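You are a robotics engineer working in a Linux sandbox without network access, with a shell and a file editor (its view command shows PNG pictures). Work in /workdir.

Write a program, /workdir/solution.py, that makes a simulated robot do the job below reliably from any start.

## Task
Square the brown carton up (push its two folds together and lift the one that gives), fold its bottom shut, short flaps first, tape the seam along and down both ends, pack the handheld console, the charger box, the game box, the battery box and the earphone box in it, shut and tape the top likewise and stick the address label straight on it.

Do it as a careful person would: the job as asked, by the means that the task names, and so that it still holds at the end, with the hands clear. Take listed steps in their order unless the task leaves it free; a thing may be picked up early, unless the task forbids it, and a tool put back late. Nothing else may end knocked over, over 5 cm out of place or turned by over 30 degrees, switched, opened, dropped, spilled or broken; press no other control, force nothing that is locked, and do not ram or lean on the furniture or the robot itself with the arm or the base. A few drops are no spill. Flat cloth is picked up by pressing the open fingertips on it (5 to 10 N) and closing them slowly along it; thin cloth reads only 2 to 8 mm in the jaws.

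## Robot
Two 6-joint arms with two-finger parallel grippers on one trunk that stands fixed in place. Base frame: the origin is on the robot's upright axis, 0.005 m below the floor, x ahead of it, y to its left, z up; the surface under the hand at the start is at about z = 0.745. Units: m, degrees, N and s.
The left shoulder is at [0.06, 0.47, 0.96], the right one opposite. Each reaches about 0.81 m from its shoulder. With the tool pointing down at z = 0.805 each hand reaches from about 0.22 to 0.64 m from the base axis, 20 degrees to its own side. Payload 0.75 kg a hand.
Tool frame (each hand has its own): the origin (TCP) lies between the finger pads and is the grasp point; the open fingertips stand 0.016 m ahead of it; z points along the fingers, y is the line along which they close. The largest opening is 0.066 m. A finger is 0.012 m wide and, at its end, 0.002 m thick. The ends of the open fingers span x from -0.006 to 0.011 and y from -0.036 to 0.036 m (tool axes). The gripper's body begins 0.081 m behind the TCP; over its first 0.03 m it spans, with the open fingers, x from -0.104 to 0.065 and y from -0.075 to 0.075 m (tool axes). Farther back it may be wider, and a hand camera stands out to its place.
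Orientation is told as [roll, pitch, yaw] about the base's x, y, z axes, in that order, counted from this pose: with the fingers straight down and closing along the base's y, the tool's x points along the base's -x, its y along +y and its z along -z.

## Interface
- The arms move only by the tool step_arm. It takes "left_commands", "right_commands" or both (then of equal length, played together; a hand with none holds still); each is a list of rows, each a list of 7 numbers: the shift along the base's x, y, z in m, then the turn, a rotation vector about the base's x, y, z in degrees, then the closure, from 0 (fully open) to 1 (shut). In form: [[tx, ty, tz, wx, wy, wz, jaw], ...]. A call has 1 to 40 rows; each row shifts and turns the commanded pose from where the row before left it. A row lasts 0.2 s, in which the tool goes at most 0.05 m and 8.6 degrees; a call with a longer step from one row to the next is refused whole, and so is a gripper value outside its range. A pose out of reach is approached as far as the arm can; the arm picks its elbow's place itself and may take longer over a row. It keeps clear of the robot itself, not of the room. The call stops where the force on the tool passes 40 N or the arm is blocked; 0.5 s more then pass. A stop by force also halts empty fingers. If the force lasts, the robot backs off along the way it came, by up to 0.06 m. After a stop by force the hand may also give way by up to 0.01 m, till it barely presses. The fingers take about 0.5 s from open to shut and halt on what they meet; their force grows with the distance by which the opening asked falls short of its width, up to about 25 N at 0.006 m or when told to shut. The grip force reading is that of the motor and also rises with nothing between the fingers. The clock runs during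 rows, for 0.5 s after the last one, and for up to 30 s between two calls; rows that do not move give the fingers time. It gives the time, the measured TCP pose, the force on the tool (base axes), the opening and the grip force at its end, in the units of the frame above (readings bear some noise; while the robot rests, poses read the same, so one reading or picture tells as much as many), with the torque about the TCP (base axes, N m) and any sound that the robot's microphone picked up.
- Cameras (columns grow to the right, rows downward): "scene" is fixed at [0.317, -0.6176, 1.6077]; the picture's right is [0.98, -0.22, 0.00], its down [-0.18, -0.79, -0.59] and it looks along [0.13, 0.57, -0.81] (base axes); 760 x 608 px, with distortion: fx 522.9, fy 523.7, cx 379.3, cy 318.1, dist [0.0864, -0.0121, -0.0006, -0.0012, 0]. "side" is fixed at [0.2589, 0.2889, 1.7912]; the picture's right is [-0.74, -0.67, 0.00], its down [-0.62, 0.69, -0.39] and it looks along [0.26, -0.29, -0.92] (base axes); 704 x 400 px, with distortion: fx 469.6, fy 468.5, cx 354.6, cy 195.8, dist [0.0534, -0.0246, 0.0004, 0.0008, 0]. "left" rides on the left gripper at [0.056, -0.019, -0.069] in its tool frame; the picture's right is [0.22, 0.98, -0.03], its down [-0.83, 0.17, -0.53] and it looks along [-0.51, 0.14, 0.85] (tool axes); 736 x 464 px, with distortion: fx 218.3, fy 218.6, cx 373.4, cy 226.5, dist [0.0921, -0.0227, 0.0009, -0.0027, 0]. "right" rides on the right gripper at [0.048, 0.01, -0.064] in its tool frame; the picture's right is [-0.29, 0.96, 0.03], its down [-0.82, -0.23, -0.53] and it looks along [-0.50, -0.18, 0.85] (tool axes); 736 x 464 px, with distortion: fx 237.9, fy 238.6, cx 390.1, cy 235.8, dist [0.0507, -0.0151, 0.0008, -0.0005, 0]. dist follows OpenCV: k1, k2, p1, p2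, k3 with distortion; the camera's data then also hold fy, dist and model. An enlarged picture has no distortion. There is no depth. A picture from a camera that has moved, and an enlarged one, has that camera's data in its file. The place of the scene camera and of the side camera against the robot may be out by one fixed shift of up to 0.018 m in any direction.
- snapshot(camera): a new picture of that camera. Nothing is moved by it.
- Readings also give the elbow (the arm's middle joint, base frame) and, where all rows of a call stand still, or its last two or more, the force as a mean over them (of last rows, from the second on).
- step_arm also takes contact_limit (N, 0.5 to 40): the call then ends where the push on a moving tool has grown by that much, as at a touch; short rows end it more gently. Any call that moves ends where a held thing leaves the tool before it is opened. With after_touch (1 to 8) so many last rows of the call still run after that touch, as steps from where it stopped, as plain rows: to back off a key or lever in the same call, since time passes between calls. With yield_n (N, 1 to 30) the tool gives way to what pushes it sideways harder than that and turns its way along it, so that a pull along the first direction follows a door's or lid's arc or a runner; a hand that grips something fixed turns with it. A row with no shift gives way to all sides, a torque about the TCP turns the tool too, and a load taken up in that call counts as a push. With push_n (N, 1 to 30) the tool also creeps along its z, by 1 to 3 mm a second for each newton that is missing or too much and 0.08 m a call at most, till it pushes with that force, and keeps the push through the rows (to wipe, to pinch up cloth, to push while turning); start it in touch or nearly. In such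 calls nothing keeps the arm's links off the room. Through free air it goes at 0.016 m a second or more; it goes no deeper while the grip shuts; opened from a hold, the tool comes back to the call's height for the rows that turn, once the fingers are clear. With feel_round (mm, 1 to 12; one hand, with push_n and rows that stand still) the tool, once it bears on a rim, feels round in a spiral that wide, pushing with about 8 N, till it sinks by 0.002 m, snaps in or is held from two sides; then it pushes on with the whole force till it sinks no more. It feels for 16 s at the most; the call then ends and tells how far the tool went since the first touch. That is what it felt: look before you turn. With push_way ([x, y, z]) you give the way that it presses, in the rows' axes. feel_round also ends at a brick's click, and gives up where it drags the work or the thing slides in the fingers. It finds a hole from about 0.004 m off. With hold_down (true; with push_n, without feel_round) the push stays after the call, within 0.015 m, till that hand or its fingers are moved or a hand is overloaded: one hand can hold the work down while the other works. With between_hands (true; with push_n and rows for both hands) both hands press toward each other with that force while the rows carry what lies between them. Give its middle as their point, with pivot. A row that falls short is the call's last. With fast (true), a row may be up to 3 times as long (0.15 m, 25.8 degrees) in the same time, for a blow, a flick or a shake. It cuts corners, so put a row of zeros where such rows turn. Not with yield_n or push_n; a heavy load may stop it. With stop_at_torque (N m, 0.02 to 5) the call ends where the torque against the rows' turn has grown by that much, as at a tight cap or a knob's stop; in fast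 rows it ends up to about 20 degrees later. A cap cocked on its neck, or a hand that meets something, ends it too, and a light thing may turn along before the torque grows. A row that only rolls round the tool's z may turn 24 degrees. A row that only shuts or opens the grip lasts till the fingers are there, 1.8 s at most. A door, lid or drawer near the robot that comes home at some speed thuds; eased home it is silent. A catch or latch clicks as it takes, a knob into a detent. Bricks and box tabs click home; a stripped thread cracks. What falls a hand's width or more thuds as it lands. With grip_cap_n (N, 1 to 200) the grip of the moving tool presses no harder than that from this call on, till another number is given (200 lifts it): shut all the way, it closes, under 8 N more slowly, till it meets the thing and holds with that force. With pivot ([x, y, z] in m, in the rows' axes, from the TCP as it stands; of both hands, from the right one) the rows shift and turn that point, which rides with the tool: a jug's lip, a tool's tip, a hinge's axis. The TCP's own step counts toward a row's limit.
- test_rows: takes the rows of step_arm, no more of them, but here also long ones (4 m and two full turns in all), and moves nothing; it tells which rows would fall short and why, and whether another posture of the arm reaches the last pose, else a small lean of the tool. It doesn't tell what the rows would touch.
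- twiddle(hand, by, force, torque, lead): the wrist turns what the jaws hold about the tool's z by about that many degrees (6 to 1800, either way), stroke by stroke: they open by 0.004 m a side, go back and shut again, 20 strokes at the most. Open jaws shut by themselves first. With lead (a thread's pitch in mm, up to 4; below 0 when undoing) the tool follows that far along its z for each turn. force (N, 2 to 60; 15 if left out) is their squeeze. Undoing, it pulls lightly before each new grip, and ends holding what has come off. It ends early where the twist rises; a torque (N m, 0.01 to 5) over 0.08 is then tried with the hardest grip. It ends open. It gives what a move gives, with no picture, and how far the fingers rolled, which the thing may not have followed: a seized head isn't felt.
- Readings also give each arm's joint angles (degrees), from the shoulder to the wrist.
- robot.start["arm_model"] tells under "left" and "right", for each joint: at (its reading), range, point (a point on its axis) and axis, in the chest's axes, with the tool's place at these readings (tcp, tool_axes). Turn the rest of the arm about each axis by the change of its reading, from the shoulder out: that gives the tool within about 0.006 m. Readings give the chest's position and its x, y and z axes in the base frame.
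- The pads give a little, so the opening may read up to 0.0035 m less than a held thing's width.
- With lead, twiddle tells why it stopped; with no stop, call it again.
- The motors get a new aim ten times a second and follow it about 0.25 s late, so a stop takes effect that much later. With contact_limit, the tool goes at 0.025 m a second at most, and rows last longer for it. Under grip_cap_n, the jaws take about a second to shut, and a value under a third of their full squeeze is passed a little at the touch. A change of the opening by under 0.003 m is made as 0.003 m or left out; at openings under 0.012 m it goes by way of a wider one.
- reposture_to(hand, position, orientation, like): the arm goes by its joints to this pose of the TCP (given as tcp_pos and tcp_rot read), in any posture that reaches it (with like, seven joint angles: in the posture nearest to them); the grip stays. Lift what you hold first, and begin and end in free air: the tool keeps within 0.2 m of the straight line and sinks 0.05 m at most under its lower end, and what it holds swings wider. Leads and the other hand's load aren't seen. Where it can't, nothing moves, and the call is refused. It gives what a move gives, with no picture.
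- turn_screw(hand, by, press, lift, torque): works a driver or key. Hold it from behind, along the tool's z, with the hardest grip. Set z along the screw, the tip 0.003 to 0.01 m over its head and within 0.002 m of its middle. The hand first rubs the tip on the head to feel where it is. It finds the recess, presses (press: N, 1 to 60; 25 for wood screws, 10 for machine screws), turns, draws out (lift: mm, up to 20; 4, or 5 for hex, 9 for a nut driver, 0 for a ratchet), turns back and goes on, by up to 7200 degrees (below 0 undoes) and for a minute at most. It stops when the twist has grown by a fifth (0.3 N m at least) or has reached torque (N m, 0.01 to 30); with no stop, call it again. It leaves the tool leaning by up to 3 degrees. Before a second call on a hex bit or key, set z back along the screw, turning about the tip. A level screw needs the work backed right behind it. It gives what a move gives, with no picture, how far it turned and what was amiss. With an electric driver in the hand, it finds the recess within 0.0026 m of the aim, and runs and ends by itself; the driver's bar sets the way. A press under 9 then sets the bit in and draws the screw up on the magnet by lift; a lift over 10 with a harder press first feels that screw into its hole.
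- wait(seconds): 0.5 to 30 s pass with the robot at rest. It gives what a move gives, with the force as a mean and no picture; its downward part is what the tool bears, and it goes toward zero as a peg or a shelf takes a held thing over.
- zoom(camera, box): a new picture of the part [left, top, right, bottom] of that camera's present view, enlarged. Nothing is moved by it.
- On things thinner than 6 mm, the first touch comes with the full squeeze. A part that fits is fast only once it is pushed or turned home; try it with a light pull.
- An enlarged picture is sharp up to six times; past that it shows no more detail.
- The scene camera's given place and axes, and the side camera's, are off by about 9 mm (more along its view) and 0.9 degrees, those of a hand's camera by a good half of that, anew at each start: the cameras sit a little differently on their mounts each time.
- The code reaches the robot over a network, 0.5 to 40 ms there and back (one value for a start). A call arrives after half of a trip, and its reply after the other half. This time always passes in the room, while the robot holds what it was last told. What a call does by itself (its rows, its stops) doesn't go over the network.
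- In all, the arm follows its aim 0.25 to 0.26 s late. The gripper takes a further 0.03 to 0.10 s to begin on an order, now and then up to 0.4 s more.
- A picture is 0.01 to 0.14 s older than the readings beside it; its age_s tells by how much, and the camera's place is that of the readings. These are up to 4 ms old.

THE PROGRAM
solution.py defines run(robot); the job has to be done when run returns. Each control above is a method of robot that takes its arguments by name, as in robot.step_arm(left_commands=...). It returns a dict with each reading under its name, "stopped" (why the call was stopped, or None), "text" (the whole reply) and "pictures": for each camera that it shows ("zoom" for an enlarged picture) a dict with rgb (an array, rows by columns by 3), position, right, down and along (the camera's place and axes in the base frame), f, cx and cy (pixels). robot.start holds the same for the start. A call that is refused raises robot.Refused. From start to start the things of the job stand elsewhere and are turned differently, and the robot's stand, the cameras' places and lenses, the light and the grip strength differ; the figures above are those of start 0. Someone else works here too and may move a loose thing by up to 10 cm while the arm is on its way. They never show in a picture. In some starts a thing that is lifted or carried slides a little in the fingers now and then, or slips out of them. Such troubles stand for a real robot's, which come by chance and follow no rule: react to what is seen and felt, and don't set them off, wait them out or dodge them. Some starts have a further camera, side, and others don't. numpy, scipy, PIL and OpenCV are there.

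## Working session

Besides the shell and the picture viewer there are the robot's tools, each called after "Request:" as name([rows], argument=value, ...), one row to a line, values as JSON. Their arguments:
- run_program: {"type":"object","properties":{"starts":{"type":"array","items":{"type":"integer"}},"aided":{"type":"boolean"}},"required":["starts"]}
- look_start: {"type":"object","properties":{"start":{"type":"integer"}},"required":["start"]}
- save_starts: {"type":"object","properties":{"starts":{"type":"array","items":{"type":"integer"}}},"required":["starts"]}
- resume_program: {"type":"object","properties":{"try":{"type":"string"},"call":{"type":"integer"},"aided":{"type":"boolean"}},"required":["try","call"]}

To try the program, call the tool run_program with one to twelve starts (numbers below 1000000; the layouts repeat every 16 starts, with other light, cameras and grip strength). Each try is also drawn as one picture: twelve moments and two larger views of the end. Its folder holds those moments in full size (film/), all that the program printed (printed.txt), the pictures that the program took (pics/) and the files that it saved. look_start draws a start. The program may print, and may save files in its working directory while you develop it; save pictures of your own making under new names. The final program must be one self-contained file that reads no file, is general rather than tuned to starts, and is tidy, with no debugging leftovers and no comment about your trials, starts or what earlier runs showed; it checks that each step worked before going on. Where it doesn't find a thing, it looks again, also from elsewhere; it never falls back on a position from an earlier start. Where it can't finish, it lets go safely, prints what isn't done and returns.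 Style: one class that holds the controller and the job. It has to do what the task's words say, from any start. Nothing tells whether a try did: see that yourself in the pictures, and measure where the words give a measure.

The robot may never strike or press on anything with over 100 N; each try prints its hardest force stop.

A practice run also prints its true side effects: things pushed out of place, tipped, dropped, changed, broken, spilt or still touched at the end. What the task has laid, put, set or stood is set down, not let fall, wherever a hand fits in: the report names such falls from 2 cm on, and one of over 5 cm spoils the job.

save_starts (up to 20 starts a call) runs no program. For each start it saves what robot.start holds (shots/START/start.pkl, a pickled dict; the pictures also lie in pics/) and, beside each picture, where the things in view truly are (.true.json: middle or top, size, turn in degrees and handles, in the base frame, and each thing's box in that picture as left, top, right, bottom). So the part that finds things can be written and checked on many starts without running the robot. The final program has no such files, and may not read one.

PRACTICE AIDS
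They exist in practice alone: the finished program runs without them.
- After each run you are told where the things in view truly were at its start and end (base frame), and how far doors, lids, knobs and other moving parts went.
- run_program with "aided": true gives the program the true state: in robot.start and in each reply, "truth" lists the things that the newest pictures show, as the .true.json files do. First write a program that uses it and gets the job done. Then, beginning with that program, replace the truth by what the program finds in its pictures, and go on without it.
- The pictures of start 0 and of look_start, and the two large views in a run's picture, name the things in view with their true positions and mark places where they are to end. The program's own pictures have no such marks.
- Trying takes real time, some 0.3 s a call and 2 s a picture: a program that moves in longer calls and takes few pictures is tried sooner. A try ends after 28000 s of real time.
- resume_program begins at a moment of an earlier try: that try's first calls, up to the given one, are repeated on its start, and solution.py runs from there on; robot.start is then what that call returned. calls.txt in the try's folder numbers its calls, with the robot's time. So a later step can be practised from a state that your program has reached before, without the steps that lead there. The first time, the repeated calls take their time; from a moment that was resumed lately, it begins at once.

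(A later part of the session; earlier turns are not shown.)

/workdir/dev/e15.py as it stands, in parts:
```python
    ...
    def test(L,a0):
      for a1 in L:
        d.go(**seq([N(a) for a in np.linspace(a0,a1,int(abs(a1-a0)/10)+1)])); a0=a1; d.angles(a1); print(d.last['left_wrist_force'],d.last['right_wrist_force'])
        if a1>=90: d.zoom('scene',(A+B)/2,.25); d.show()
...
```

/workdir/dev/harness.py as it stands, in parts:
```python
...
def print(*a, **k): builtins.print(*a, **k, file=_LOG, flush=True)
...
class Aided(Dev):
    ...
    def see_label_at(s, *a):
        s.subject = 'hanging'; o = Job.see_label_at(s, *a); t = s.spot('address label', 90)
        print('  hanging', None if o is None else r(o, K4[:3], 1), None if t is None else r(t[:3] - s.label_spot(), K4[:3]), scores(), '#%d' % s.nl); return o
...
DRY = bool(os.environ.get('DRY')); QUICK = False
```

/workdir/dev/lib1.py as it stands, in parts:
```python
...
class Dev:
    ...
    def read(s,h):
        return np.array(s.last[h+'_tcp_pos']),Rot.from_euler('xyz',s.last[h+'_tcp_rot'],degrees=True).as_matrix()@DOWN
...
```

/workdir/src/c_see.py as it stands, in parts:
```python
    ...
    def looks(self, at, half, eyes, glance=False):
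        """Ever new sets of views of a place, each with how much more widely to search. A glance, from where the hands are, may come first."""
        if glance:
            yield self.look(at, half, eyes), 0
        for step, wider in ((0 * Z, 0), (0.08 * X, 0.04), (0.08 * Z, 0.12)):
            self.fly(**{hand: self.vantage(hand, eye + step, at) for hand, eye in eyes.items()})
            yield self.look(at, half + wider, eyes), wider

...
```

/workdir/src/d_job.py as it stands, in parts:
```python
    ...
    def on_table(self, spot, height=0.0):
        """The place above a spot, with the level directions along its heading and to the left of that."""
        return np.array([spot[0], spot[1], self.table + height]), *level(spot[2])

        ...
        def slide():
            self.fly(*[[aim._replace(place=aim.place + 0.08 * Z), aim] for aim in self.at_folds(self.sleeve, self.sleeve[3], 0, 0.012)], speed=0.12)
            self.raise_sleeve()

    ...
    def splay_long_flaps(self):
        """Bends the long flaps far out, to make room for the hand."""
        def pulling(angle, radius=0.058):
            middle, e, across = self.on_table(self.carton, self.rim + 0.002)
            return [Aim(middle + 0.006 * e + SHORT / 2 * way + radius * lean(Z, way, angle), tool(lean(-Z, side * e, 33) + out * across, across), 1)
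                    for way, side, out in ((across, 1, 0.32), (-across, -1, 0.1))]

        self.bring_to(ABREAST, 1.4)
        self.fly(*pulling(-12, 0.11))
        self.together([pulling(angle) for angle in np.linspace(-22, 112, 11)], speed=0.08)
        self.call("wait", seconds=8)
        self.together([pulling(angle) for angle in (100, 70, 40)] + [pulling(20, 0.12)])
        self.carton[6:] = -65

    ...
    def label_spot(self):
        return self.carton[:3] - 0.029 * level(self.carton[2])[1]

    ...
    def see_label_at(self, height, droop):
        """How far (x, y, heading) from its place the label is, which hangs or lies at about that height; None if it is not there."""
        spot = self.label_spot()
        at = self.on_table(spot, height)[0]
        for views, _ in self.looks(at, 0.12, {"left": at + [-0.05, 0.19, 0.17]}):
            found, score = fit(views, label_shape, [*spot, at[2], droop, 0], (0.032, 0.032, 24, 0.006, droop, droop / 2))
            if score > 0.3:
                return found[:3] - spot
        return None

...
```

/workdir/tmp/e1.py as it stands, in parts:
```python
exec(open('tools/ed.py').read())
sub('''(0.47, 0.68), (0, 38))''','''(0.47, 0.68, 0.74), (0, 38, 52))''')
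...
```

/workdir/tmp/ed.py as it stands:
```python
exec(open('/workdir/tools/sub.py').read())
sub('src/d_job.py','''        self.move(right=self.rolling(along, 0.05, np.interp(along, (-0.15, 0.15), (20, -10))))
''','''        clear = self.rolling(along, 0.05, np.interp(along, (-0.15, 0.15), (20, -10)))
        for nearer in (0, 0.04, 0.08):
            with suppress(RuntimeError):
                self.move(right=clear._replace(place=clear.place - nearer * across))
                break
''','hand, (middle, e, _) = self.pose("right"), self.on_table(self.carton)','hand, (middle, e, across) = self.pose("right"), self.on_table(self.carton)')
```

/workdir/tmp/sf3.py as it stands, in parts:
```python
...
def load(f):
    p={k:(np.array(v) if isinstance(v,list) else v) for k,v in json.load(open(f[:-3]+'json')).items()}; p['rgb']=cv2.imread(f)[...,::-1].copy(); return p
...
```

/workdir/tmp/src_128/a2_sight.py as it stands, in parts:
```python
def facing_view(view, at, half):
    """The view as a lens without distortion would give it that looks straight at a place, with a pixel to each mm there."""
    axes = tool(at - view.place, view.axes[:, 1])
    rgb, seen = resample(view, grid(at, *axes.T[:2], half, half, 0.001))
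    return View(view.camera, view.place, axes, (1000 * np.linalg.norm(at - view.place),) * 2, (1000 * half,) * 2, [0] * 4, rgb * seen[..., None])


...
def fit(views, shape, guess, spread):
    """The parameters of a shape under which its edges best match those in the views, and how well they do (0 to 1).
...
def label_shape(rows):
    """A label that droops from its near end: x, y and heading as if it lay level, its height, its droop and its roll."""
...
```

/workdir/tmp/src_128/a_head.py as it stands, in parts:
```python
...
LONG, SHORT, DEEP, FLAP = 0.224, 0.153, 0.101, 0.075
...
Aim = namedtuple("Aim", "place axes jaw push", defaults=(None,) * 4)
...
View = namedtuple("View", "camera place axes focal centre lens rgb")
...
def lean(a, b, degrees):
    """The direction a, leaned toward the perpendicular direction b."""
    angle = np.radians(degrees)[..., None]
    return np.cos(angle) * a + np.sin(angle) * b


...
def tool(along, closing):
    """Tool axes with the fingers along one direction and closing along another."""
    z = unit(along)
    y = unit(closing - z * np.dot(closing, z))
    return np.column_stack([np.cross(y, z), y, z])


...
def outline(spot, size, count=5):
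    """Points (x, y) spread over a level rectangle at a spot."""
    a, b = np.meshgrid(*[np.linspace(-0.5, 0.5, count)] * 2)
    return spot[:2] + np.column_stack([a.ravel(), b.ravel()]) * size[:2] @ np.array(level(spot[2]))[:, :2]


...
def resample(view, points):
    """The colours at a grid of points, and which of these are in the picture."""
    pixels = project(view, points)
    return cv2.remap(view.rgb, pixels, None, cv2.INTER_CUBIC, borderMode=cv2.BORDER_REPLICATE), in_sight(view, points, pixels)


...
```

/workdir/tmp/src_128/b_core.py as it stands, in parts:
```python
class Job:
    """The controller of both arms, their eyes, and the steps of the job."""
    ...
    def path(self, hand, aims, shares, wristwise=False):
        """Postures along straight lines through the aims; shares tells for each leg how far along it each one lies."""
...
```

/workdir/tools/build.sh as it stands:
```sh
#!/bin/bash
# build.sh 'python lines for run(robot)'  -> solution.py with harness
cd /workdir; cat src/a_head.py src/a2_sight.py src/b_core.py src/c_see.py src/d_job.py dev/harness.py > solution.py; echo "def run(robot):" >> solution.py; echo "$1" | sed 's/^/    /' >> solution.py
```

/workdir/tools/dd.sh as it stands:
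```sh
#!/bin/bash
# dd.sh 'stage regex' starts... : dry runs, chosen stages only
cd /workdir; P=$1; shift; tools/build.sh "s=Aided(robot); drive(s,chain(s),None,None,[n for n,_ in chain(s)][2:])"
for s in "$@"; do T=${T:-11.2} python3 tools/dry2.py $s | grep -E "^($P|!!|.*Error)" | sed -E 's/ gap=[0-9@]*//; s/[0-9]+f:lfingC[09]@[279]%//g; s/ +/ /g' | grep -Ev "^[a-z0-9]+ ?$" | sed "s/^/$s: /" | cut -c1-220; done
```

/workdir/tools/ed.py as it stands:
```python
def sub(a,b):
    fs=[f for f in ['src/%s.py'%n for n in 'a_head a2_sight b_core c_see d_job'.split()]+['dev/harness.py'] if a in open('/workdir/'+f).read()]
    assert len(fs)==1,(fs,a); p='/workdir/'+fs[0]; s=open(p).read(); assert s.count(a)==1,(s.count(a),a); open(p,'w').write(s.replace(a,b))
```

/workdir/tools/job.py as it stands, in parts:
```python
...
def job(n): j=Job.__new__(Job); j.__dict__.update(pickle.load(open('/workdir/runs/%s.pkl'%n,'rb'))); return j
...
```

```bash
cd /workdir && sed -n '/== splay/,/== short2/p' runs/136_start720005/log.txt | grep -vE "overhang|clasp" | cut -c1-210 | head -50; grep -h -B1 MISHAP runs/136_start720000/log.txt runs/136_start720012/log.txt | cut -c1-200; grep -h hanging runs/136_*/log.txt | cut -c1-90; python3 - <<'E'
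import glob,re,numpy as np
a=[];b=[]
for f in glob.glob('/workdir/runs/*/log.txt'):
    if '/136_' in f: continue
    h=re.findall(r'hanging .* (\[[\d., ]*\]) #',open(f).read())
    if len(h)==2: a.append(eval(h[0])[0]); b.append(eval(h[1])[0])
print(len(a),np.percentile(a,[0,10,50,100]),np.percentile(b,[0,10,50,100]))
E
```

```text
== splay call 217 t 431 cpu 42
  carton [492, 48, -93, 1, 3, 1, -74, -27] err [1, -3, 0, 0, 3, 1, -69, -1] [0.2, 0.19, 0.18, 0.2, 0.2, 0.19, 0.19, 0.19, 0.22, 0.22, 0.21, 0.2, 0.19] #30
  carton [427, 55, -91, 0, 2, 0, -84, -26] err [1, -2, -1, -1, 2, 0, -79, 0] [0.2] #31
  carton [492, 51, -94, 0, 3, 0, -3, -26] err [1, -2, -1, 0, 3, 0, 3, 1] [0.19, 0.19, 0.18, 0.21, 0.2, 0.19, 0.19, 0.19, 0.22, 0.23, 0.22, 0.21, 0.21] #32
  carton [427, 55, -90, 1, 3, -1, -6, -26] err [1, -1, -1, -1, 3, -1, 0, 0] [0.21] #33
  carton [496, 59, -103, 4, 1, 2, -68, -27] err [5, -2, -1, 4, 1, 2, -61, -1] [0.2, 0.19, 0.2, 0.2, 0.19, 0.19, 0.19, 0.19, 0.22, 0.23, 0.21, 0.21, 0.2] #34
  carton [422, 55, -90, -1, 2, 0, -80, -23] err [-1, -2, 0, -2, 2, 0, -73, 3] [0.2] #35
  carton [433, 55, -91, 0, 2, -1, -66, -59] err [-1, -1, 0, -2, 2, -1, -2, 2] [0.28, 0.28, 0.25, 0.25, 0.25, 0.26, 0.26, 0.29, 0.23, 0.22, 0.24, 0.22, 0.21] #36
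== items call 270 t 579 cpu 56
  items han[5, -3, 0, -3] cha[1, -2, 0, -4] gam[3, -2, -1, -6] bat[-2, 0, 0, 1] ear~8,-36[-10, 2, -2, 18] [0.27, 0.29, 0.14, 0.12, 0.17, 0.12, 0.29, 0.27, 0.28, 0.24, 0.15, 0.28, 0.29, 0.23, 0.2, 0.32, 0.2, 0.2
== pack call 275 t 586 cpu 60
  drag earphone box [  0.576   0.279 -67.395] [  0.546   0.32  -67.395]
  carton [432, 55, -90, 0, 1, 0, -67, -58] err [-1, -2, 0, -2, 1, 0, -3, 4] [0.27] #40
  items han[5, -3, -2, -3] cha[0, -2, 0, -5] gam[4, -1, -1, -6] bat[-1, -2, 1, -4] ear[2, -3, -2, -11] [0.29, 0.3, 0.14, 0.12, 0.13, 0.13, 0.28, 0.26, 0.31, 0.2, 0.11, 0.31, 0.39, 0.25, 0.22, 0.39, 0.28, 0.16, 
  inside
  item handheld console [488, 472, -17, 104, 5, 0, 0, 0] [3, -3, 0, -5] [0.48]
  item handheld console [489, 472, -17, 104, 5, 0, 0, 0] [4, -3, 0, -5] [0.49]
  carton [433, 55, -91, 0, 1, -1, -66, -58] err [-1, -2, 0, -1, 1, -1, -2, 3] [0.29] #51
  item handheld console [431, 124, -2, 102, 1, 0, 0, 0] [-1, -2, 0, -9] [0.49]
  item handheld console [431, 124, -2, 102, 1, 0, 0, 0] [-1, -2, 0, -9] [0.48]
  items cha[1, -2, 0, -5] gam[3, -2, -2, -6] bat[0, -2, -1, -5] ear[3, -4, -2, -10] [0.13, 0.33, 0.2, 0.1, 0.33, 0.41, 0.22, 0.22, 0.41, 0.27, 0.17, 0.12, 0.27, 0.21, 0.33, 0.19, 0.24, 0.27, 0.25, 0.18, 0.27, 0
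  inside han[-71, -1, 20]/0
  item charger box [453, 375, -77, 96, 5, 0, 0, 0] [2, -1, 0, -5] [0.63]
  item charger box [453, 374, -77, 98, 4, 0, 0, 0] [2, -2, 0, -7] [0.64]
  carton [431, 55, -92, 0, 0, -1, -66, -58] err [-1, -2, 0, -1, 0, -1, -2, 3] [0.27] #62
  item charger box [399, 45, -1, 98, 4, 0, 0, 0] [-2, -1, 0, -1] [0.57]
  item charger box [398, 47, 0, 95, 10, 0, 0, 0] [-3, 1, 1, 4] [0.57]
  items gam[3, -2, -2, -6] bat[-1, -2, 1, -2] ear[2, -3, 0, -9] [0.24, 0.39, 0.21, 0.2, 0.39, 0.26, 0.18, 0.13, 0.26, 0.2, 0.32, 0.17, 0.23, 0.3, 0.24, 0.19, 0.26, 0.19, 0.2, 0.32, 0.17, 0.2, 0.18, 0.18, 0.2, 0
  inside cha[9, -30, 22]/0
  item game box [566, 374, -70, 98, 3, 0, 0, 0] [2, -4, 0, -7] [0.64]
  item game box [566, 375, -70, 97, 4, 0, 0, 0] [2, -3, 0, -6] [0.64]
  carton [431, 55, -91, 0, 0, 0, -66, -58] err [0, -2, 0, -1, 0, 0, -2, 3] [0.27] #73
  item game box [460, -18, -2, 98, 1, 0, 0, 0] [-2, -3, 1, -8] [0.47]
  item game box [458, -16, -2, 97, 7, 0, 0, 0] [-4, -1, 1, -3] [0.47]
  items bat[0, -1, 0, -4] ear[3, -4, 0, -11] [0.22, 0.28, 0.17, 0.13, 0.28, 0.23, 0.32, 0.18, 0.23, 0.27, 0.24, 0.19, 0.26, 0.22, 0.23, 0.32, 0.18, 0.2, 0.19, 0.19, 0.2, 0.27, 0.26, 0.26, 0.28, 0.25, 0.25, 0.28
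  inside gam[69, 32, 18]/0
  item battery box [482, 257, 5, 100, 5, 0, 0, 0] [0, -1, -1, -5] [0.65]
  item battery box [482, 256, 5, 100, 5, 0, 0, 0] [0, -2, -1, -5] [0.65]
  carton [432, 55, -91, 0, 2, -1, -65, -59] err [0, -1, 0, -1, 2, -1, -1, 2] [0.27] #84
  item battery box [468, 55, -1, 98, 3, 0, 0, 0] [-2, -2, 0, -3] [0.47]
  item battery box [468, 56, -1, 98, 5, 0, 0, 0] [-2, -1, 0, -1] [0.47]
  items ear[2, -3, -1, -10] [0.16, 0.15, 0.2, 0.18, 0.18, 0.2, 0.27, 0.23, 0.27, 0.22, 0.25, 0.23, 0.22, 0.25, 0.23, 0.27, 0.23, 0.27, 0.26, 0.16, 0.16, 0.26, 0.28, 0.31, 0.32, 0.24, 0.26, 0.29, 0.24, 0.26, 0.2
  inside bat[-3, 38, 16]/0
  drag earphone box [ 0.556  0.239 25.216] [ 0.56   0.258 25.216]
  carton [432, 55, -92, 0, -1, -1, -65, -59] err [0, -2, 0, -1, -1, -1, -1, 2] [0.27] #93
  items ear[3, -4, 1, -11] [0.21, 0.19, 0.19, 0.21, 0.32, 0.26, 0.27, 0.28, 0.26, 0.3, 0.28, 0.26, 0.3, 0.32, 0.26, 0.27, 0.25, 0.15, 0.15, 0.25, 0.29, 0.29, 0.32, 0.23, 0.29, 0.29, 0.23, 0.29, 0.29, 0.29, 0.29
  inside
  drag earphone box [ 0.557  0.238 27.194] [ 0.577  0.238 27.194]
  carton [431, 55, -91, -1, 2, -1, -65, -58] err [-1, -2, 0, -2, 2, -1, -1, 3] [0.27] #102
  items ear[-1, -2, 0, -5] [0.21, 0.19, 0.19, 0.21, 0.26, 0.27, 0.26, 0.2, 0.26, 0.26, 0.2, 0.26, 0.26, 0.26, 0.27, 0.26, 0.25, 0.17, 0.17, 0.25, 0.32, 0.32, 0.29, 0.25, 0.26, 0.29, 0.25, 0.26, 0.29, 0.32, 0.32
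  item charger box [608, 284, 18, 105, 5, 0, 0, 0] [1, -2, 1, -4] [0.67]
  MISHAP 259 the left hand has missed the charger box
--
  item game box [354, 491, -19, 95, 9, 0, 0, 0] [-12, 2, 1, -1] [0.66]
  MISHAP 294 the left hand has missed the game box
  hanging [3.4, 4.9, -4.1] [3, 2, -2] [0.42] #104
  hanging [1.1, -4.3, -0.5] [2, -3, 0] [0.63] #106
  hanging [0.5, -5.3, -3.7] [-9, -4, 0] [0.54] #90
  hanging [1.9, 3.3, 0.5] [-5, 3, 1] [0.7] #92
  hanging [2.6, -3.3, -7.6] [-4, -3, -6] [0.52] #106
  hanging [2.2, 2.3, -0.5] [-2, 1, -1] [0.47] #108
  hanging [-2.5, 3.0, -6.0] [-3, 5, -4] [0.42] #167
  hanging [2.7, -5.7, -0.8] [3, -4, 0] [0.57] #169
  hanging [-0.8, 0.4, -3.3] [-9, 2, -1] [0.64] #90
  hanging [1.5, 1.2, -0.1] [-6, 2, -1] [0.75] #92
  hanging [0.2, -1.6, -4.2] [-2, -1, -2] [0.55] #89
  hanging [3.2, -0.4, -0.1] [3, -1, -1] [0.42] #91
  hanging None [1, -3, -1] [0.25, 0.27, 0.29] #90
  hanging [-27.4, 0.7, 0.9] [-113, -351, 101] [0.26, 0.25, 0.25, 0.32] #94
  hanging [2.9, 2.9, -5.5] [1, 0, -4] [0.57] #91
  hanging [1.0, 1.5, -0.8] [0, -3, -1] [0.65] #93
60 [0.31 0.41 0.5  0.58] [0.37 0.53 0.64 0.74]
```

```bash
cd /workdir && grep -n "^def label_shape" -A14 src/a2_sight.py; grep -n "^def tape_contrast" -A22 src/a2_sight.py; cat > tools/lv.py <<'E'
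"""lv.py out half size files... : facing views of logged looks"""
exec(open('/workdir/tools/job.py').read())
import sys
def loadv(f):
    d=pickle.load(open(f,'rb')); return d,[View(*v)._replace(rgb=cv2.imdecode(v[6],1)) for v in d['views']]
if __name__=='__main__':
    rows=[]
    for f in sys.argv[4:]:
        d,V=loadv(f); n=int(sys.argv[3]); rows.append(np.vstack([cv2.resize(facing_view(v,d['at'],float(sys.argv[2])).rgb,(n,n))[...,::-1] for v in V]))
    cv2.imwrite(sys.argv[1],np.hstack(rows))
E
python3 tools/lv.py tmp/m2.png 0.13 250 runs/136_start720011/look_0{88,89,90,94}_label.pkl
```

```text
195:def label_shape(rows):
196-    """A label that droops from its near end: x, y and heading as if it lay level, its height, its droop and its roll."""
197-    slopes = rows[:, 4:5] * (1 - np.linspace(1, 0, 6) ** 3)
198-    spine = np.cumsum(np.pad(LABEL[0] / 6 * lean(X, -Z, slopes), ((0, 0), (1, 0), (0, 0))), 1) - LABEL[0] / 2 * X
199-    across = LABEL[1] * lean(Y, -Z, rows[:, 5:6])
200-    plates = placed(rows, swept(spine[:, :-1] - across / 2, spine[:, 1:] - across / 2, across), rows[:, 3])
201-    return edges_of(plates)[:, [3, 21, *range(0, 24, 2)]], plates
202-
203-
204-def tape_contrast(view, places, normals, across):
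205-    """By how much the colour at places along a strip differs from that on both sides of it; NaN where the view does not show them."""
206-    rgb, seen = resample(view, places[:, None] + np.add.outer([-0.042, 0, 0.042], np.linspace(-0.01, 0.01, 9)).reshape(-1, 1) * across)
207-    bands = np.log(rgb.reshape(len(places), 3, -1, 3).mean(2) + 15)
208-    bands += 1.5 * (bands - bands.mean(2, keepdims=True))
209-    shown = (seen & rgb.any(2) & (rgb[..., 1] < 245)).all(1) & (np.sum(unit(view.place - places) * normals, 1) > 0.15)
204:def tape_contrast(view, places, normals, across):
205-    """By how much the colour at places along a strip differs from that on both sides of it; NaN where the view does not show them."""
206-    rgb, seen = resample(view, places[:, None] + np.add.outer([-0.042, 0, 0.042], np.linspace(-0.01, 0.01, 9)).reshape(-1, 1) * across)
207-    bands = np.log(rgb.reshape(len(places), 3, -1, 3).mean(2) + 15)
208-    bands += 1.5 * (bands - bands.mean(2, keepdims=True))
209-    shown = (seen & rgb.any(2) & (rgb[..., 1] < 245)).all(1) & (np.sum(unit(view.place - places) * normals, 1) > 0.15)
210-    return np.where(shown, np.linalg.norm(bands[:, ::2] - bands[:, 1:2], axis=2).min(1), np.nan)
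```

View /workdir/tmp/m2.png

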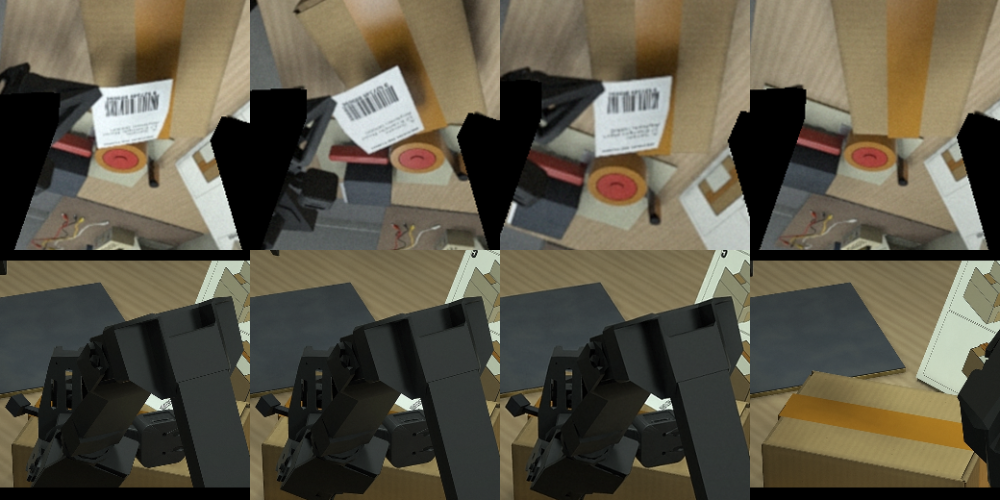

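```bash
cd /workdir
cat > tmp/lb.py <<'E'
__n=__name__; __name__='x'; exec(open('tools/lv.py').read()); __name__=__n
import glob,re,os
from multiprocessing import Pool
cv2.setNumThreads(1)
def paleness(view, places, round_about):
    blues=[np.median(resample(view, p)[0][...,2]) for p in (places, round_about)]
    return (blues[0]+15)/(blues[1]+15)
def one(a):
    r,n,k=a; d,V=loadv('%s/look_%03d_label.pkl'%(r,n)); j=job(r[5:]+'/label'); j.carton=d['state']['carton']
    h,droop=((0.18,22),(j.rim+.003,0))[k==1]; spot=j.label_spot(); at=j.on_table(spot,h)[0]; out=[]
    for W in (V,V[:2],V[:1],V[::2]):
        f,s=fit(W,label_shape,[*spot,at[2],droop,0],(0.032,0.032,24,0.006,droop,droop/2)); out.append((f,s))
    p=label_shape(out[0][0][None])[1][0]; pts=p*.8+.2*p.mean((0,1))
    top=np.insert(outline(j.carton,(LONG-.03,SHORT-.03)),2,j.table+j.rim,1)[None]
    return r[5:],n,k,out,[paleness(v,pts,top) for v in V]
if __name__=='__main__':
    T=[('runs/136_start720011',n,0 if n<91 else 2) for n in range(88,95) if n<91 or n==94]
    for f in sorted(glob.glob('runs/1*/log.txt')):
        h=re.findall(r'hanging .* #(\d+)',open(f).read())
        if len(h)==2 and '720011' not in f and os.path.exists(f[:-8]+'/label.pkl'): T+=[(f[:-8],int(n),k) for k,n in enumerate(h)]
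    R=Pool(2).map(one,T); pickle.dump(R,open('tmp/lb.pkl','wb'))
    for r in R[:4]: print(r[1:3],[(f[:3].round(3).tolist(),round(float(s),2)) for f,s in r[3][::2]],np.array(r[4]))
    for k in (0,1):
        Q=[r for r in R[4:] if r[2]==k]; print(k,len(Q),'scores all/noside/left/noscene',np.percentile([[s for f,s in r[3]] for r in Q],[0,10,50],axis=0).T.round(2).tolist())
        print('  pale',[np.percentile([r[4][i] for r in Q if len(r[4])>i],[0,10,50,100]).round(2).tolist() for i in range(3)])
        for v in (1,2,3): print('  diff',v,np.abs([r[3][v][0][:3]-r[3][0][0][:3] for r in Q]).max(0))
E
OMP_NUM_THREADS=1 OPENBLAS_NUM_THREADS=1 timeout 570 python3 tmp/lb.py; python3 - <<'E'
import glob,re,numpy as np,pickle,os
o=[]
for f in sorted(glob.glob('/workdir/runs/*/log.txt')):
    m=re.search(r'== splay .*?(?=\n== )',open(f).read(),re.S)
    if not m: continue
    c=re.findall(r'carton (\[.*?\]) err (\[.*?\]) \[[\d.]+, ',m.group(0))
    if c: x=pickle.load(open(f[:-7]+'splay.pkl','rb'))['carton'][0]*1e3; pre=re.findall(r'carton (\[.*?\]) err \[.*?\] \[[\d.]+\]',m.group(0)); x=eval(pre[0])[0] if pre and len(c)==1 else x; o.append((len(c),round(eval(c[0][0])[0]-x)))
print(len(o),sorted(d for n,d in o),[x for x in o if x[0]>1])
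E
```

```text
(88, 0) [([0.421, 0.002, -71.105], 0.25), ([0.422, -0.003, -72.098], 0.49)] [2.217 0.67 ]
(89, 0) [([0.424, 0.003, -71.632], 0.27), ([0.424, 0.002, -72.144], 0.52)] [2.376 0.756]
(90, 0) [([0.423, -0.001, -72.616], 0.29), ([0.424, -0.006, -72.408], 0.56)] [1.939 0.734]
(94, 2) [([0.391, -0.002, -66.608], 0.32), ([0.422, 0.014, -68.465], 0.51)] [1.073 0.958]
0 44 scores all/noside/left/noscene [[0.31, 0.42, 0.5], [0.3, 0.42, 0.52], [0.46, 0.51, 0.58], [0.32, 0.42, 0.52]]
  pale [[1.78, 1.97, 2.3, 2.8], [0.55, 2.07, 2.32, 3.51], [0.69, 1.13, 2.25, 3.01]]
  diff 1 [0.006 0.004 6.184]
  diff 2 [0.009 0.031 7.114]
  diff 3 [0.003 0.004 1.441]
1 44 scores all/noside/left/noscene [[0.37, 0.48, 0.63], [0.38, 0.43, 0.65], [0.59, 0.63, 0.7], [0.52, 0.58, 0.66]]
  pale [[1.65, 1.84, 2.08, 2.61], [0.38, 0.95, 2.06, 4.48], [1.46, 1.84, 2.12, 2.57]]
  diff 1 [0.002 0.005 0.532]
  diff 2 [0.003 0.006 0.764]
  diff 3 [0.003 0.004 0.664]
16 [1, 1, 2, 2, 3, 4, 4, 5, 6, 6, 7, 8, 9, 10, 10, 66] [(2, 6), (4, 66)]
```

```bash
cd /workdir && grep -q "def paleness" src/a2_sight.py || { cat > tmp/e9.py <<'E'
exec(open('tools/ed.py').read())
sub('''def tape_contrast(view, places, normals, across):''','''def paleness(view, places, card):
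    """How many times as much blue some places show as those on brown card."""
    blues = [np.percentile(resample(view, points)[0][..., 2], 60) + 15 for points in (places, card)]
    return blues[0] / blues[1]


def tape_contrast(view, places, normals, across):''')
sub('''        at = self.on_table(spot, height)[0]
        for views, _ in self.looks(at, 0.12,''','''        at, top = self.on_table(spot, height)[0], np.insert(outline(self.carton, (LONG - 0.03, SHORT - 0.03)), 2, self.table + self.rim, 1)
        for views, _ in self.looks(at, 0.12,''')
sub('''            if score > 0.3:
                return found[:3] - spot''','''            face = label_shape(found[None])[1][0]
            if score > 0.18 and max(paleness(view, 0.8 * face + 0.2 * face.mean((0, 1)), top[None]) for view in views) > 1.45:
                return found[:3] - spot''')
E
python3 tmp/e9.py; }
cat > tmp/lb2.py <<'E'
__n=__name__; __name__='x'; exec(open('tools/lv.py').read()); __name__=__n
import glob,re,os
from multiprocessing import Pool
cv2.setNumThreads(1)
_p=paleness; P=[]
def paleness(*a): P.append(_p(*a)); return P[-1]
def one(a):
    r,n,k,n0=a; d,V=loadv('%s/look_%03d_label.pkl'%(r,n)); j=job(r[5:]+'/label'); j.carton=loadv('%s/look_%03d_label.pkl'%(r,n0))[0]['state']['carton']
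    j.looks=lambda *a:[([v for v in V if v.camera!='right'],0)]; P.clear(); o=j.see_label_at(*((0.18,22),(j.rim+.003,0))[k%2]); return k,o is not None,max(P+[0])
if __name__=='__main__':
    T=[('runs/136_start720011',n,0 if n<91 else 2,88) for n in (88,89,90,94)]
    for f in sorted(glob.glob('runs/1*/log.txt')):
        t=open(f).read(); h=re.findall(r'hanging .* #(\d+)',t)
        if len(h)==2 and '720011' not in f and os.path.exists(f[:-8]+'/label.pkl'):
            T+=[(f[:-8],int(n),k,int(n)) for k,n in enumerate(h)]; c=int(re.search(r'carton .* #(\d+)',t[t.index('== label'):])[1])
            if c<int(h[0]): T+=[(f[:-8],c,k,int(h[0])) for k in (2,3)]
    R=Pool(2).map(one,T)
    for k,n in enumerate(('hanging','stuck','absent-hang','absent-stuck')):
        Q=[r for r in R if r[0]==k]; print(n,sum(r[1] for r in Q),'of',len(Q),np.percentile([r[2] for r in Q],[0,10,50,90,100]))
E
OMP_NUM_THREADS=1 OPENBLAS_NUM_THREADS=1 timeout 570 python3 tmp/lb2.py
tools/build.sh "s=Aided(robot,'136_start720005/splay'); s.stage='splay'; s.chunk=2; s.verbose=True
def show(hands):
    s.verbose=False; s.shoot('side'); s.shoot('scene'); s.verbose=True; c=s.true_carton(); m,e,l=s.on_table(c,s.rim)
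    print(r(c[[0,2,6,7]],[1e3,1,1,1]), *[(r(np.array([l*k,Z])@(s.pose(h).place-m)-[SHORT/2,0],1e3), r(s.force(h)[::2])) for h,k in (('left',1),('right',-1))])
s.show=show; fly=s.fly
def quiet(*a,**k):
    s.verbose=False; s.chunk=0; fly(*a,**k); s.verbose=True; s.chunk=2
s.fly=quiet; s.splay_long_flaps()"
```

```text
hanging 47 of 47 [1.894 2.102 2.26  2.762 3.07 ]
stuck 44 of 44 [1.799 1.952 2.126 2.565 3.044]
absent-hang 0 of 45 [0.    0.    0.972 1.075 1.336]
absent-stuck 0 of 44 [0.    0.    0.966 1.081 1.257]
```

Request:
resume_program(try="136_start720005", call=217, aided=true)

```text
start 720005: the program ran to its end; ended at 456 s after 38 calls; force stops 0; side effects: none; picture: runs/137_start720005/film.png
truly, at the start (base frame, m): brown carton middle [0.47, 0.054, 0.746], turned -92.0 degrees; handheld console middle [0.485, 0.475, 0.762], turned 163.0 degrees; brown carton inside top [0.425, 0.056, 0.823], turned -92.0 degrees; charger box middle [0.451, 0.376, 0.769], turned 103.0 degrees; game box middle [0.564, 0.378, 0.761], turned 110.0 degrees; battery box middle [0.482, 0.258, 0.762], turned -174.0 degrees; earphone box middle [0.586, 0.277, 0.765], turned -155.0 degrees; address label middle [0.418, -0.393, 0.828], turned -88.0 degrees; brown carton back bottom flap middle [0.377, -0.093, 0.755], turned to 0.0 degrees (shut 90.0, open 0.0); brown carton right bottom flap middle [0.379, -0.128, 0.749], turned to -0.0 degrees (shut 90.0, open 0.0); brown carton back wall middle [0.465, -0.096, 0.755], turned to 178.0 degrees (shut 90.0, open 0.0); brown carton front bottom flap middle [0.381, 0.057, 0.746], turned to 0.0 degrees (shut 90.0, open 0.0); brown carton right wall middle [0.464, -0.131, 0.749], turned to 2.0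 degrees (shut 90.0, open 0.0); brown carton left bottom flap middle [0.386, 0.092, 0.753], turned to 0.0 degrees (shut 90.0, open 0.0); black job board middle [0.541, 0.367, 0.748], turned -172.0 degrees; brown carton left wall middle [0.471, 0.089, 0.753], turned to 2.0 degrees (shut 90.0, open 0.0)
truly, at the end (base frame, m): brown carton middle [0.521, 0.052, 0.797], turned -93.0 degrees; handheld console middle [0.485, 0.475, 0.762], turned 163.0 degrees; brown carton inside top [0.444, 0.056, 0.752], turned -93.0 degrees; charger box middle [0.451, 0.376, 0.769], turned 103.0 degrees; game box middle [0.564, 0.378, 0.761], turned 110.0 degrees; battery box middle [0.482, 0.258, 0.762], turned -174.0 degrees; earphone box middle [0.586, 0.277, 0.765], turned -155.0 degrees; address label middle [0.418, -0.393, 0.828], turned -88.0 degrees; brown carton back top flap middle [0.334, 0.06, 0.866], turned to -61.1 degrees (shut 90.0, open 0.0); brown carton front top flap middle [0.555, 0.051, 0.866], turned to -61.8 degrees (shut 90.0, open 0.0); brown carton left top flap middle [0.45, 0.167, 0.882], turned to -0.0 degrees (shut 90.0, open 0.0); brown carton right top flap middle [0.439, -0.056, 0.882], turned to 0.0 degrees (shut 90.0, open 0.0); brown carton back wall middle [0.368, 0.058, 0.797], turned to 90.7 degrees (shut 90.0, open 0.0); brown carton left wall middle [0.45, 0.167, 0.797], turned to 89.3 degrees (shut 90.0, open 0.0); brown carton right wall middle [0.439, -0.056, 0.797], turned to 89.3 degrees (shut 90.0, open 0.0); brown carton front bottom flap middle [0.483, 0.054, 0.746], turned to 90.2 degrees (shut 90.0, open 0.0)
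truly, parts that move: brown carton back bottom flap turns from 90 (shut) to 0 (open) degrees: 0 at the start, -2.4 to 90.3 on the way, 90.2 at the end; brown carton right bottom flap turns from 90 (shut) to 0 (open) degrees: -0 at the start, -1.3 to 141 on the way, 90 at the end; brown carton back wall turns from 90 (shut) to 0 (open) degrees: 178 at the start, 45 to 178 on the way, 90.7 at the end; brown carton front bottom flap turns from 90 (shut) to 0 (open) degrees: 0 at the start, -1.8 to 90.3 on the way, 90.2 at the end; brown carton right wall turns from 90 (shut) to 0 (open) degrees: 2 at the start, 2 to 135 on the way, 89.3 at the end; brown carton left bottom flap turns from 90 (shut) to 0 (open) degrees: 0 at the start, 0 to 141.8 on the way, 89.9 at the end; brown carton left wall turns from 90 (shut) to 0 (open) degrees: 2 at the start, 2 to 89.5 on the way, 89.3 at the end; brown carton back top flap turns from 90 (shut) to 0 (open) degrees: 0 at the start, -103.5 to 1.6 on the way, -61.1 at the end
```

```bash
cd /workdir && sed -n '/^def run(robot)/,$p' solution.py | tail -n +2 | sed 's/^    //' > tmp/splay_probe.txt; cp tmp/solution_128.py solution.py; cat $(ls -d runs/*_start720005 | tail -1)/log.txt | cut -c1-150
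```

```text
[426, -89, -1, 1] ([-22, 85], [1, -1]) ([-20, 82], [0, 0])
[425, -89, -1, 0] ([-21, 59], [1, -1]) ([-21, 57], [1, 1])
[426, -93, -7, -9] ([-1, 59], [-3, -1]) ([-1, 60], [4, -1])
[440, -93, -12, -37] ([6, 51], [-7, 1]) ([31, 50], [7, -1])
[447, -94, -33, -63] ([23, 44], [-2, 5]) ([64, 37], [4, 2])
[447, -94, -62, -84] ([37, 26], [2, 8]) ([72, 11], [1, 2])
[446, -93, -98, -103] ([40, 0], [4, 5]) ([72, -14], [1, 2])
[444, -93, -79, -86] ([38, 12], [4, 1]) ([73, 8], [1, 0])
[444, -93, -62, -66] ([27, 36], [1, -1]) ([67, 34], [-1, 0])
[444, -93, -62, -61] ([22, 65], [1, 0]) ([59, 60], [0, -2])
[444, -93, -62, -61] ([21, 100], [1, -1]) ([60, 94], [1, -1])
[444, -93, -62, -61] ([22, 116], [0, 0]) ([62, 112], [1, 0])
```

```bash
cd /workdir && tools/dd.sh 'splay' 5 9 4; cat > tmp/e9.py <<'E'
exec(open('tools/ed.py').read())
sub('''        """Bends the long flaps far out, to make room for the hand."""
        def pulling(angle, radius=0.058):''','''        """Bends the long flaps far out, to make room for the hand. The fingers reach well in, as the light carton may slide."""
        def pulling(angle, clear=0.0):''')
sub('''SHORT / 2 * way + radius * lean(Z, way, angle), tool(lean(-Z, side * e, 33) + out * across, across), 1)
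                    for way, side, out in ((across, 1, 0.32), (-across, -1, 0.1))]''','''SHORT / 2 * way + max(radius, clear) * lean(Z, way, angle), tool(lean(-Z, side * e, 33) + out * across, across), 1)
                    for way, side, out, radius in ((across, 1, 0.32, 0.052), (-across, -1, 0.1, 0.047))]''')
sub('''np.linspace(-22, 112, 11)''','''np.linspace(-27, 116, 12)''')
E
python3 tmp/e9.py; echo new; tools/dd.sh 'splay' 5 9 4; tools/build.sh "$(cat tmp/splay_probe.txt)"
```

```text
5: ValueError: max() iterable argument is empty
9: ValueError: max() iterable argument is empty
4: ValueError: max() iterable argument is empty
new
5: ValueError: max() iterable argument is empty
9: ValueError: max() iterable argument is empty
4: ValueError: max() iterable argument is empty
```

Request:
resume_program(try="136_start720005", call=217, aided=true)

```text
start 720005: the program ran to its end; ended at 457 s after 41 calls; force stops 0; side effects: none; picture: runs/138_start720005/film.png
truly, at the start (base frame, m): brown carton middle [0.47, 0.054, 0.746], turned -92.0 degrees; handheld console middle [0.485, 0.475, 0.762], turned 163.0 degrees; brown carton inside top [0.425, 0.056, 0.823], turned -92.0 degrees; charger box middle [0.451, 0.376, 0.769], turned 103.0 degrees; game box middle [0.564, 0.378, 0.761], turned 110.0 degrees; battery box middle [0.482, 0.258, 0.762], turned -174.0 degrees; earphone box middle [0.586, 0.277, 0.765], turned -155.0 degrees; address label middle [0.418, -0.393, 0.828], turned -88.0 degrees; brown carton back bottom flap middle [0.377, -0.093, 0.755], turned to 0.0 degrees (shut 90.0, open 0.0); brown carton right bottom flap middle [0.379, -0.128, 0.749], turned to -0.0 degrees (shut 90.0, open 0.0); brown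 carton back wall middle [0.465, -0.096, 0.755], turned to 178.0 degrees (shut 90.0, open 0.0); brown carton front bottom flap middle [0.381, 0.057, 0.746], turned to 0.0 degrees (shut 90.0, open 0.0); brown carton right wall middle [0.464, -0.131, 0.749], turned to 2.0 degrees (shut 90.0, open 0.0); brown carton left bottom flap middle [0.386, 0.092, 0.753], turned to 0.0 degrees (shut 90.0, open 0.0); black job board middle [0.541, 0.367, 0.748], turned -172.0 degrees; brown carton left wall middle [0.471, 0.089, 0.753], turned to 2.0 degrees (shut 90.0, open 0.0)
truly, at the end (base frame, m): brown carton middle [0.507, 0.044, 0.797], turned -96.0 degrees; handheld console middle [0.485, 0.475, 0.762], turned 163.0 degrees; brown carton inside top [0.43, 0.052, 0.752], turned -96.0 degrees; charger box middle [0.451, 0.376, 0.769], turned 103.0 degrees; game box middle [0.564, 0.378, 0.761], turned 110.0 degrees; battery box middle [0.482, 0.258, 0.762], turned -174.0 degrees; earphone box middle [0.586, 0.277, 0.765], turned -155.0 degrees; address label middle [0.418, -0.393, 0.828], turned -88.0 degrees; brown carton back top flap middle [0.32, 0.061, 0.865], turned to -63.1 degrees (shut 90.0, open 0.0); brown carton front top flap middle [0.541, 0.04, 0.865], turned to -63.6 degrees (shut 90.0, open 0.0); brown carton left top flap middle [0.441, 0.162, 0.882], turned to -0.0 degrees (shut 90.0, open 0.0); brown carton right top flap middle [0.419, -0.06, 0.882], turned to 0.0 degrees (shut 90.0, open 0.0); brown carton back wall middle [0.354, 0.058, 0.797], turned to 90.7 degrees (shut 90.0, open 0.0); brown carton left wall middle [0.441, 0.162, 0.797], turned to 89.3 degrees (shut 90.0, open 0.0); brown carton right wall middle [0.419, -0.06, 0.797], turned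 to 89.3 degrees (shut 90.0, open 0.0); brown carton front bottom flap middle [0.469, 0.048, 0.746], turned to 90.2 degrees (shut 90.0, open 0.0)
truly, parts that move: brown carton back bottom flap turns from 90 (shut) to 0 (open) degrees: 0 at the start, 0 to 90.2 on the way, 90.2 at the end; brown carton right bottom flap turns from 90 (shut) to 0 (open) degrees: -0 at the start, -0 to -0 on the way, -0 at the end; brown carton back wall turns from 90 (shut) to 0 (open) degrees: 178 at the start, 90.7 to 178 on the way, 90.7 at the end; brown carton front bottom flap turns from 90 (shut) to 0 (open) degrees: 0 at the start, 0 to 90.2 on the way, 90.2 at the end; brown carton right wall turns from 90 (shut) to 0 (open) degrees: 2 at the start, 2 to 89.3 on the way, 89.3 at the end; brown carton left bottom flap turns from 90 (shut) to 0 (open) degrees: 0 at the start, 0 to 89.9 on the way, 89.9 at the end; brown carton left wall turns from 90 (shut) to 0 (open) degrees: 2 at the start, 2 to 89.3 on the way, 89.3 at the end; brown carton left top flap turns from 90 (shut) to 0 (open) degrees: -0 at the start, -0 to -0 on the way, -0 at the end
```

```bash
cd /workdir && cp tmp/solution_128.py solution.py; cat $(ls -d runs/*_start720005 | tail -1)/log.txt | cut -c1-150
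```

```text
[426, -89, -1, 1] ([-23, 88], [1, -1]) ([-20, 83], [0, 0])
[426, -89, -1, 0] ([-23, 63], [1, -1]) ([-21, 58], [1, 1])
[416, -96, -2, -3] ([-3, 53], [1, -1]) ([-24, 45], [1, -2])
[422, -97, -11, -14] ([6, 53], [-6, 1]) ([-4, 50], [5, 1])
[432, -98, -23, -35] ([16, 50], [-5, 3]) ([24, 43], [5, 1])
[432, -97, -47, -55] ([34, 38], [-2, 6]) ([37, 31], [3, 5])
[432, -97, -76, -80] ([45, 17], [-3, 5]) ([47, 12], [3, 4])
[431, -96, -105, -105] ([45, -7], [2, 5]) ([47, -10], [1, 5])
[430, -96, -81, -84] ([46, 13], [1, 1]) ([49, 8], [0, 0])
[430, -96, -64, -63] ([38, 33], [0, -1]) ([41, 25], [0, -1])
[430, -96, -64, -63] ([30, 62], [1, 0]) ([37, 54], [0, -2])
[430, -96, -64, -63] ([33, 99], [2, -1]) ([42, 92], [1, -1])
[430, -96, -64, -63] ([36, 116], [1, -1]) ([44, 111], [1, -1])
```

```bash
cd /workdir && python3 - <<'E'
exec(open('tools/ed.py').read())
sub('''if score > 0.18 and max(paleness(view, 0.8 * face + 0.2 * face.mean((0, 1)), top[None]) for view in views) > 1.45:''','''if score > 0.18 and any(paleness(view, 0.8 * face + 0.2 * face.mean((0, 1)), top[None]) > 1.45 for view in views):''')
sub('''o = Job.see_label_at(s, *a); t =''','''o = Job.see_label_at(s, *a); o = np.zeros(3) if DRY else o; t =''')
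E
sed -n '/def berth/,/def label_spot/p' src/d_job.py | grep -vE '^\s*$' | head -75 | cut -c1-200; python3 - <<'E'
import glob,pickle,numpy as np
A=np.array([pickle.load(open(f,'rb'))['carton'][:3] for f in glob.glob('/workdir/runs/1*/items.pkl')]); print(len(A),np.percentile(A,[0,10,50,90,100],axis=0).round(3).tolist())
E
```

```text
58 [[0.42, 0.047, -96.625], [0.424, 0.05, -93.964], [0.429, 0.053, -92.416], [0.434, 0.057, -91.348], [0.437, 0.058, -90.538]]
```

```bash
cd /workdir && sed -n '/def pack_next/,/# ------/p;/def stow/,/def /p' src/d_job.py | grep -vE '^\s*$' | cut -c1-200 | head -60; grep -n -A3 "^BERTHS\|^ABREAST" src/a_head.py | cut -c1-200 | head -8
```

```text
    def stow(self, name):
        """Sets the held item down in its berth. The hand leans to clear the short flap in an end berth, and as far as its reach needs."""
        along, aside, tilt = ITEMS[name][2]
        middle, e, across = self.on_table(self.carton, self.grasp_height(name))
        berth = np.r_[(middle + along * e + aside * across)[:2], self.carton[2] + 90]
        base = outline(berth, size_of(name, self.items[name]) - 0.02)
        floor = 0.004 + max((size_of(other, item)[2] for other, item in self.packed.items() if outside(item, size_of(other, item), base).min() < 0), default=0)
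        def over(along, height, tilt, share=1.0):
    def pack_next(self):
        """Packs the next item if it can be grasped, or slides it to where it can.
        One that lies on another goes first. If the next is hemmed in, an end berth is filled while the hand has room to lean."""
        self.bring_to(ABREAST, 2.2)
        spots, due = {name: self.handy_spot(name) for name in self.items}, next(iter(self.items))
        name = min(spots, key=lambda name: (self.items[name][4] < 0.015, spots[name][1], name != due, not ITEMS[name][2][2]))
        if np.any(spots[name][0] != self.items[name][:3]):
            self.drag(name, spots[name][0])
        else:
            self.pick(name)
            self.stow(name)
    # ------------------------------------------------------------------ label
45:ABREAST = (0.425, 0.055, -90)
46-
47-# The tape gun in its own axes: toward the roller, toward the roll's side, and up as it lies.
48-ROLLER, ROLL, GRIP = np.array([0.1415, -0.0505, 0]), np.array([0.037, 0.009, 0]), np.array([-0.036, -0.017, -0.014])
```

```bash
cd /workdir && python3 - <<'E'
exec(open('tools/ed.py').read())
sub('''        """Bends the long flaps far out, to make room for the hand. The fingers reach well in, as the light carton may slide."""''','''        """Bends the long flaps far out, to make room for the hand.

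        The light carton slides and turns at the first touch, so the fingers reach well in and turn it back."""''')
sub('''            return [Aim(middle + 0.006 * e + SHORT / 2 * way + max(radius, clear) * lean(Z, way, angle), tool(lean(-Z, side * e, 33) + out * across, across), 1)
                    for way, side, out, radius in ((across, 1, 0.32, 0.052), (-across, -1, 0.1, 0.047))]''','''            return [Aim(middle + (0.006 - side * max(angle, 0) / 10000) * e + SHORT / 2 * way + max(radius, clear) * lean(Z, way, angle),
                        tool(lean(-Z, side * e, 33) + out * across, across), 1)
                    for way, side, out, radius in ((across, 1, 0.32, 0.053), (-across, -1, 0.1, 0.049))]''')
E
tools/dd.sh 'splay|label' 5 9; tools/build.sh "$(cat tmp/splay_probe.txt | sed 's/s.chunk=2/s.chunk=4/g')"
```

```text
5: label lq3=47@257 rz=24@261
9: label lq3=41@257 llim=9@257 lz=44@242 rz=19@261
```

Request:
resume_program(try="136_start720005", call=217, aided=true)

```text
start 720005: the program ran to its end; ended at 453 s after 23 calls; force stops 0; side effects: none; picture: runs/139_start720005/film.png
truly, at the start (base frame, m): brown carton middle [0.47, 0.054, 0.746], turned -92.0 degrees; handheld console middle [0.485, 0.475, 0.762], turned 163.0 degrees; brown carton inside top [0.425, 0.056, 0.823], turned -92.0 degrees; charger box middle [0.451, 0.376, 0.769], turned 103.0 degrees; game box middle [0.564, 0.378, 0.761], turned 110.0 degrees; battery box middle [0.482, 0.258, 0.762], turned -174.0 degrees; earphone box middle [0.586, 0.277, 0.765], turned -155.0 degrees; address label middle [0.418, -0.393, 0.828], turned -88.0 degrees; brown carton back bottom flap middle [0.377, -0.093, 0.755], turned to 0.0 degrees (shut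 90.0, open 0.0); brown carton right bottom flap middle [0.379, -0.128, 0.749], turned to -0.0 degrees (shut 90.0, open 0.0); brown carton back wall middle [0.465, -0.096, 0.755], turned to 178.0 degrees (shut 90.0, open 0.0); brown carton front bottom flap middle [0.381, 0.057, 0.746], turned to 0.0 degrees (shut 90.0, open 0.0); brown carton right wall middle [0.464, -0.131, 0.749], turned to 2.0 degrees (shut 90.0, open 0.0); brown carton left bottom flap middle [0.386, 0.092, 0.753], turned to 0.0 degrees (shut 90.0, open 0.0); black job board middle [0.541, 0.367, 0.748], turned -172.0 degrees; brown carton left wall middle [0.471, 0.089, 0.753], turned to 2.0 degrees (shut 90.0, open 0.0)
truly, at the end (base frame, m): brown carton middle [0.51, 0.05, 0.797], turned -94.0 degrees; handheld console middle [0.485, 0.475, 0.762], turned 163.0 degrees; brown carton inside top [0.433, 0.055, 0.752], turned -94.0 degrees; charger box middle [0.451, 0.376, 0.769], turned 103.0 degrees; game box middle [0.564, 0.378, 0.761], turned 110.0 degrees; battery box middle [0.482, 0.258, 0.762], turned -174.0 degrees; earphone box middle [0.586, 0.277, 0.765], turned -155.0 degrees; address label middle [0.418, -0.393, 0.828], turned -88.0 degrees; brown carton back top flap middle [0.323, 0.06, 0.865], turned to -62.6 degrees (shut 90.0, open 0.0); brown carton front top flap middle [0.544, 0.048, 0.864], turned to -64.7 degrees (shut 90.0, open 0.0); brown carton left top flap middle [0.44, 0.166, 0.882], turned to -0.0 degrees (shut 90.0, open 0.0); brown carton right top flap middle [0.426, -0.058, 0.882], turned to 0.0 degrees (shut 90.0, open 0.0); brown carton back wall middle [0.356, 0.058, 0.797], turned to 90.7 degrees (shut 90.0, open 0.0); brown carton left wall middle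 [0.44, 0.166, 0.797], turned to 89.3 degrees (shut 90.0, open 0.0); brown carton right wall middle [0.426, -0.058, 0.797], turned to 89.3 degrees (shut 90.0, open 0.0); brown carton front bottom flap middle [0.472, 0.052, 0.746], turned to 90.2 degrees (shut 90.0, open 0.0)
truly, parts that move: brown carton back bottom flap turns from 90 (shut) to 0 (open) degrees: 0 at the start, 0 to 90.2 on the way, 90.2 at the end; brown carton right bottom flap turns from 90 (shut) to 0 (open) degrees: -0 at the start, -0 to -0 on the way, -0 at the end; brown carton back wall turns from 90 (shut) to 0 (open) degrees: 178 at the start, 90.7 to 178 on the way, 90.7 at the end; brown carton front bottom flap turns from 90 (shut) to 0 (open) degrees: 0 at the start, 0 to 90.2 on the way, 90.2 at the end; brown carton right wall turns from 90 (shut) to 0 (open) degrees: 2 at the start, 2 to 89.3 on the way, 89.3 at the end; brown carton left bottom flap turns from 90 (shut) to 0 (open) degrees: 0 at the start, 0 to 89.9 on the way, 89.9 at the end; brown carton left wall turns from 90 (shut) to 0 (open) degrees: 2 at the start, 2 to 89.3 on the way, 89.3 at the end; brown carton left top flap turns from 90 (shut) to 0 (open) degrees: -0 at the start, -0 to -0 on the way, -0 at the end
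```

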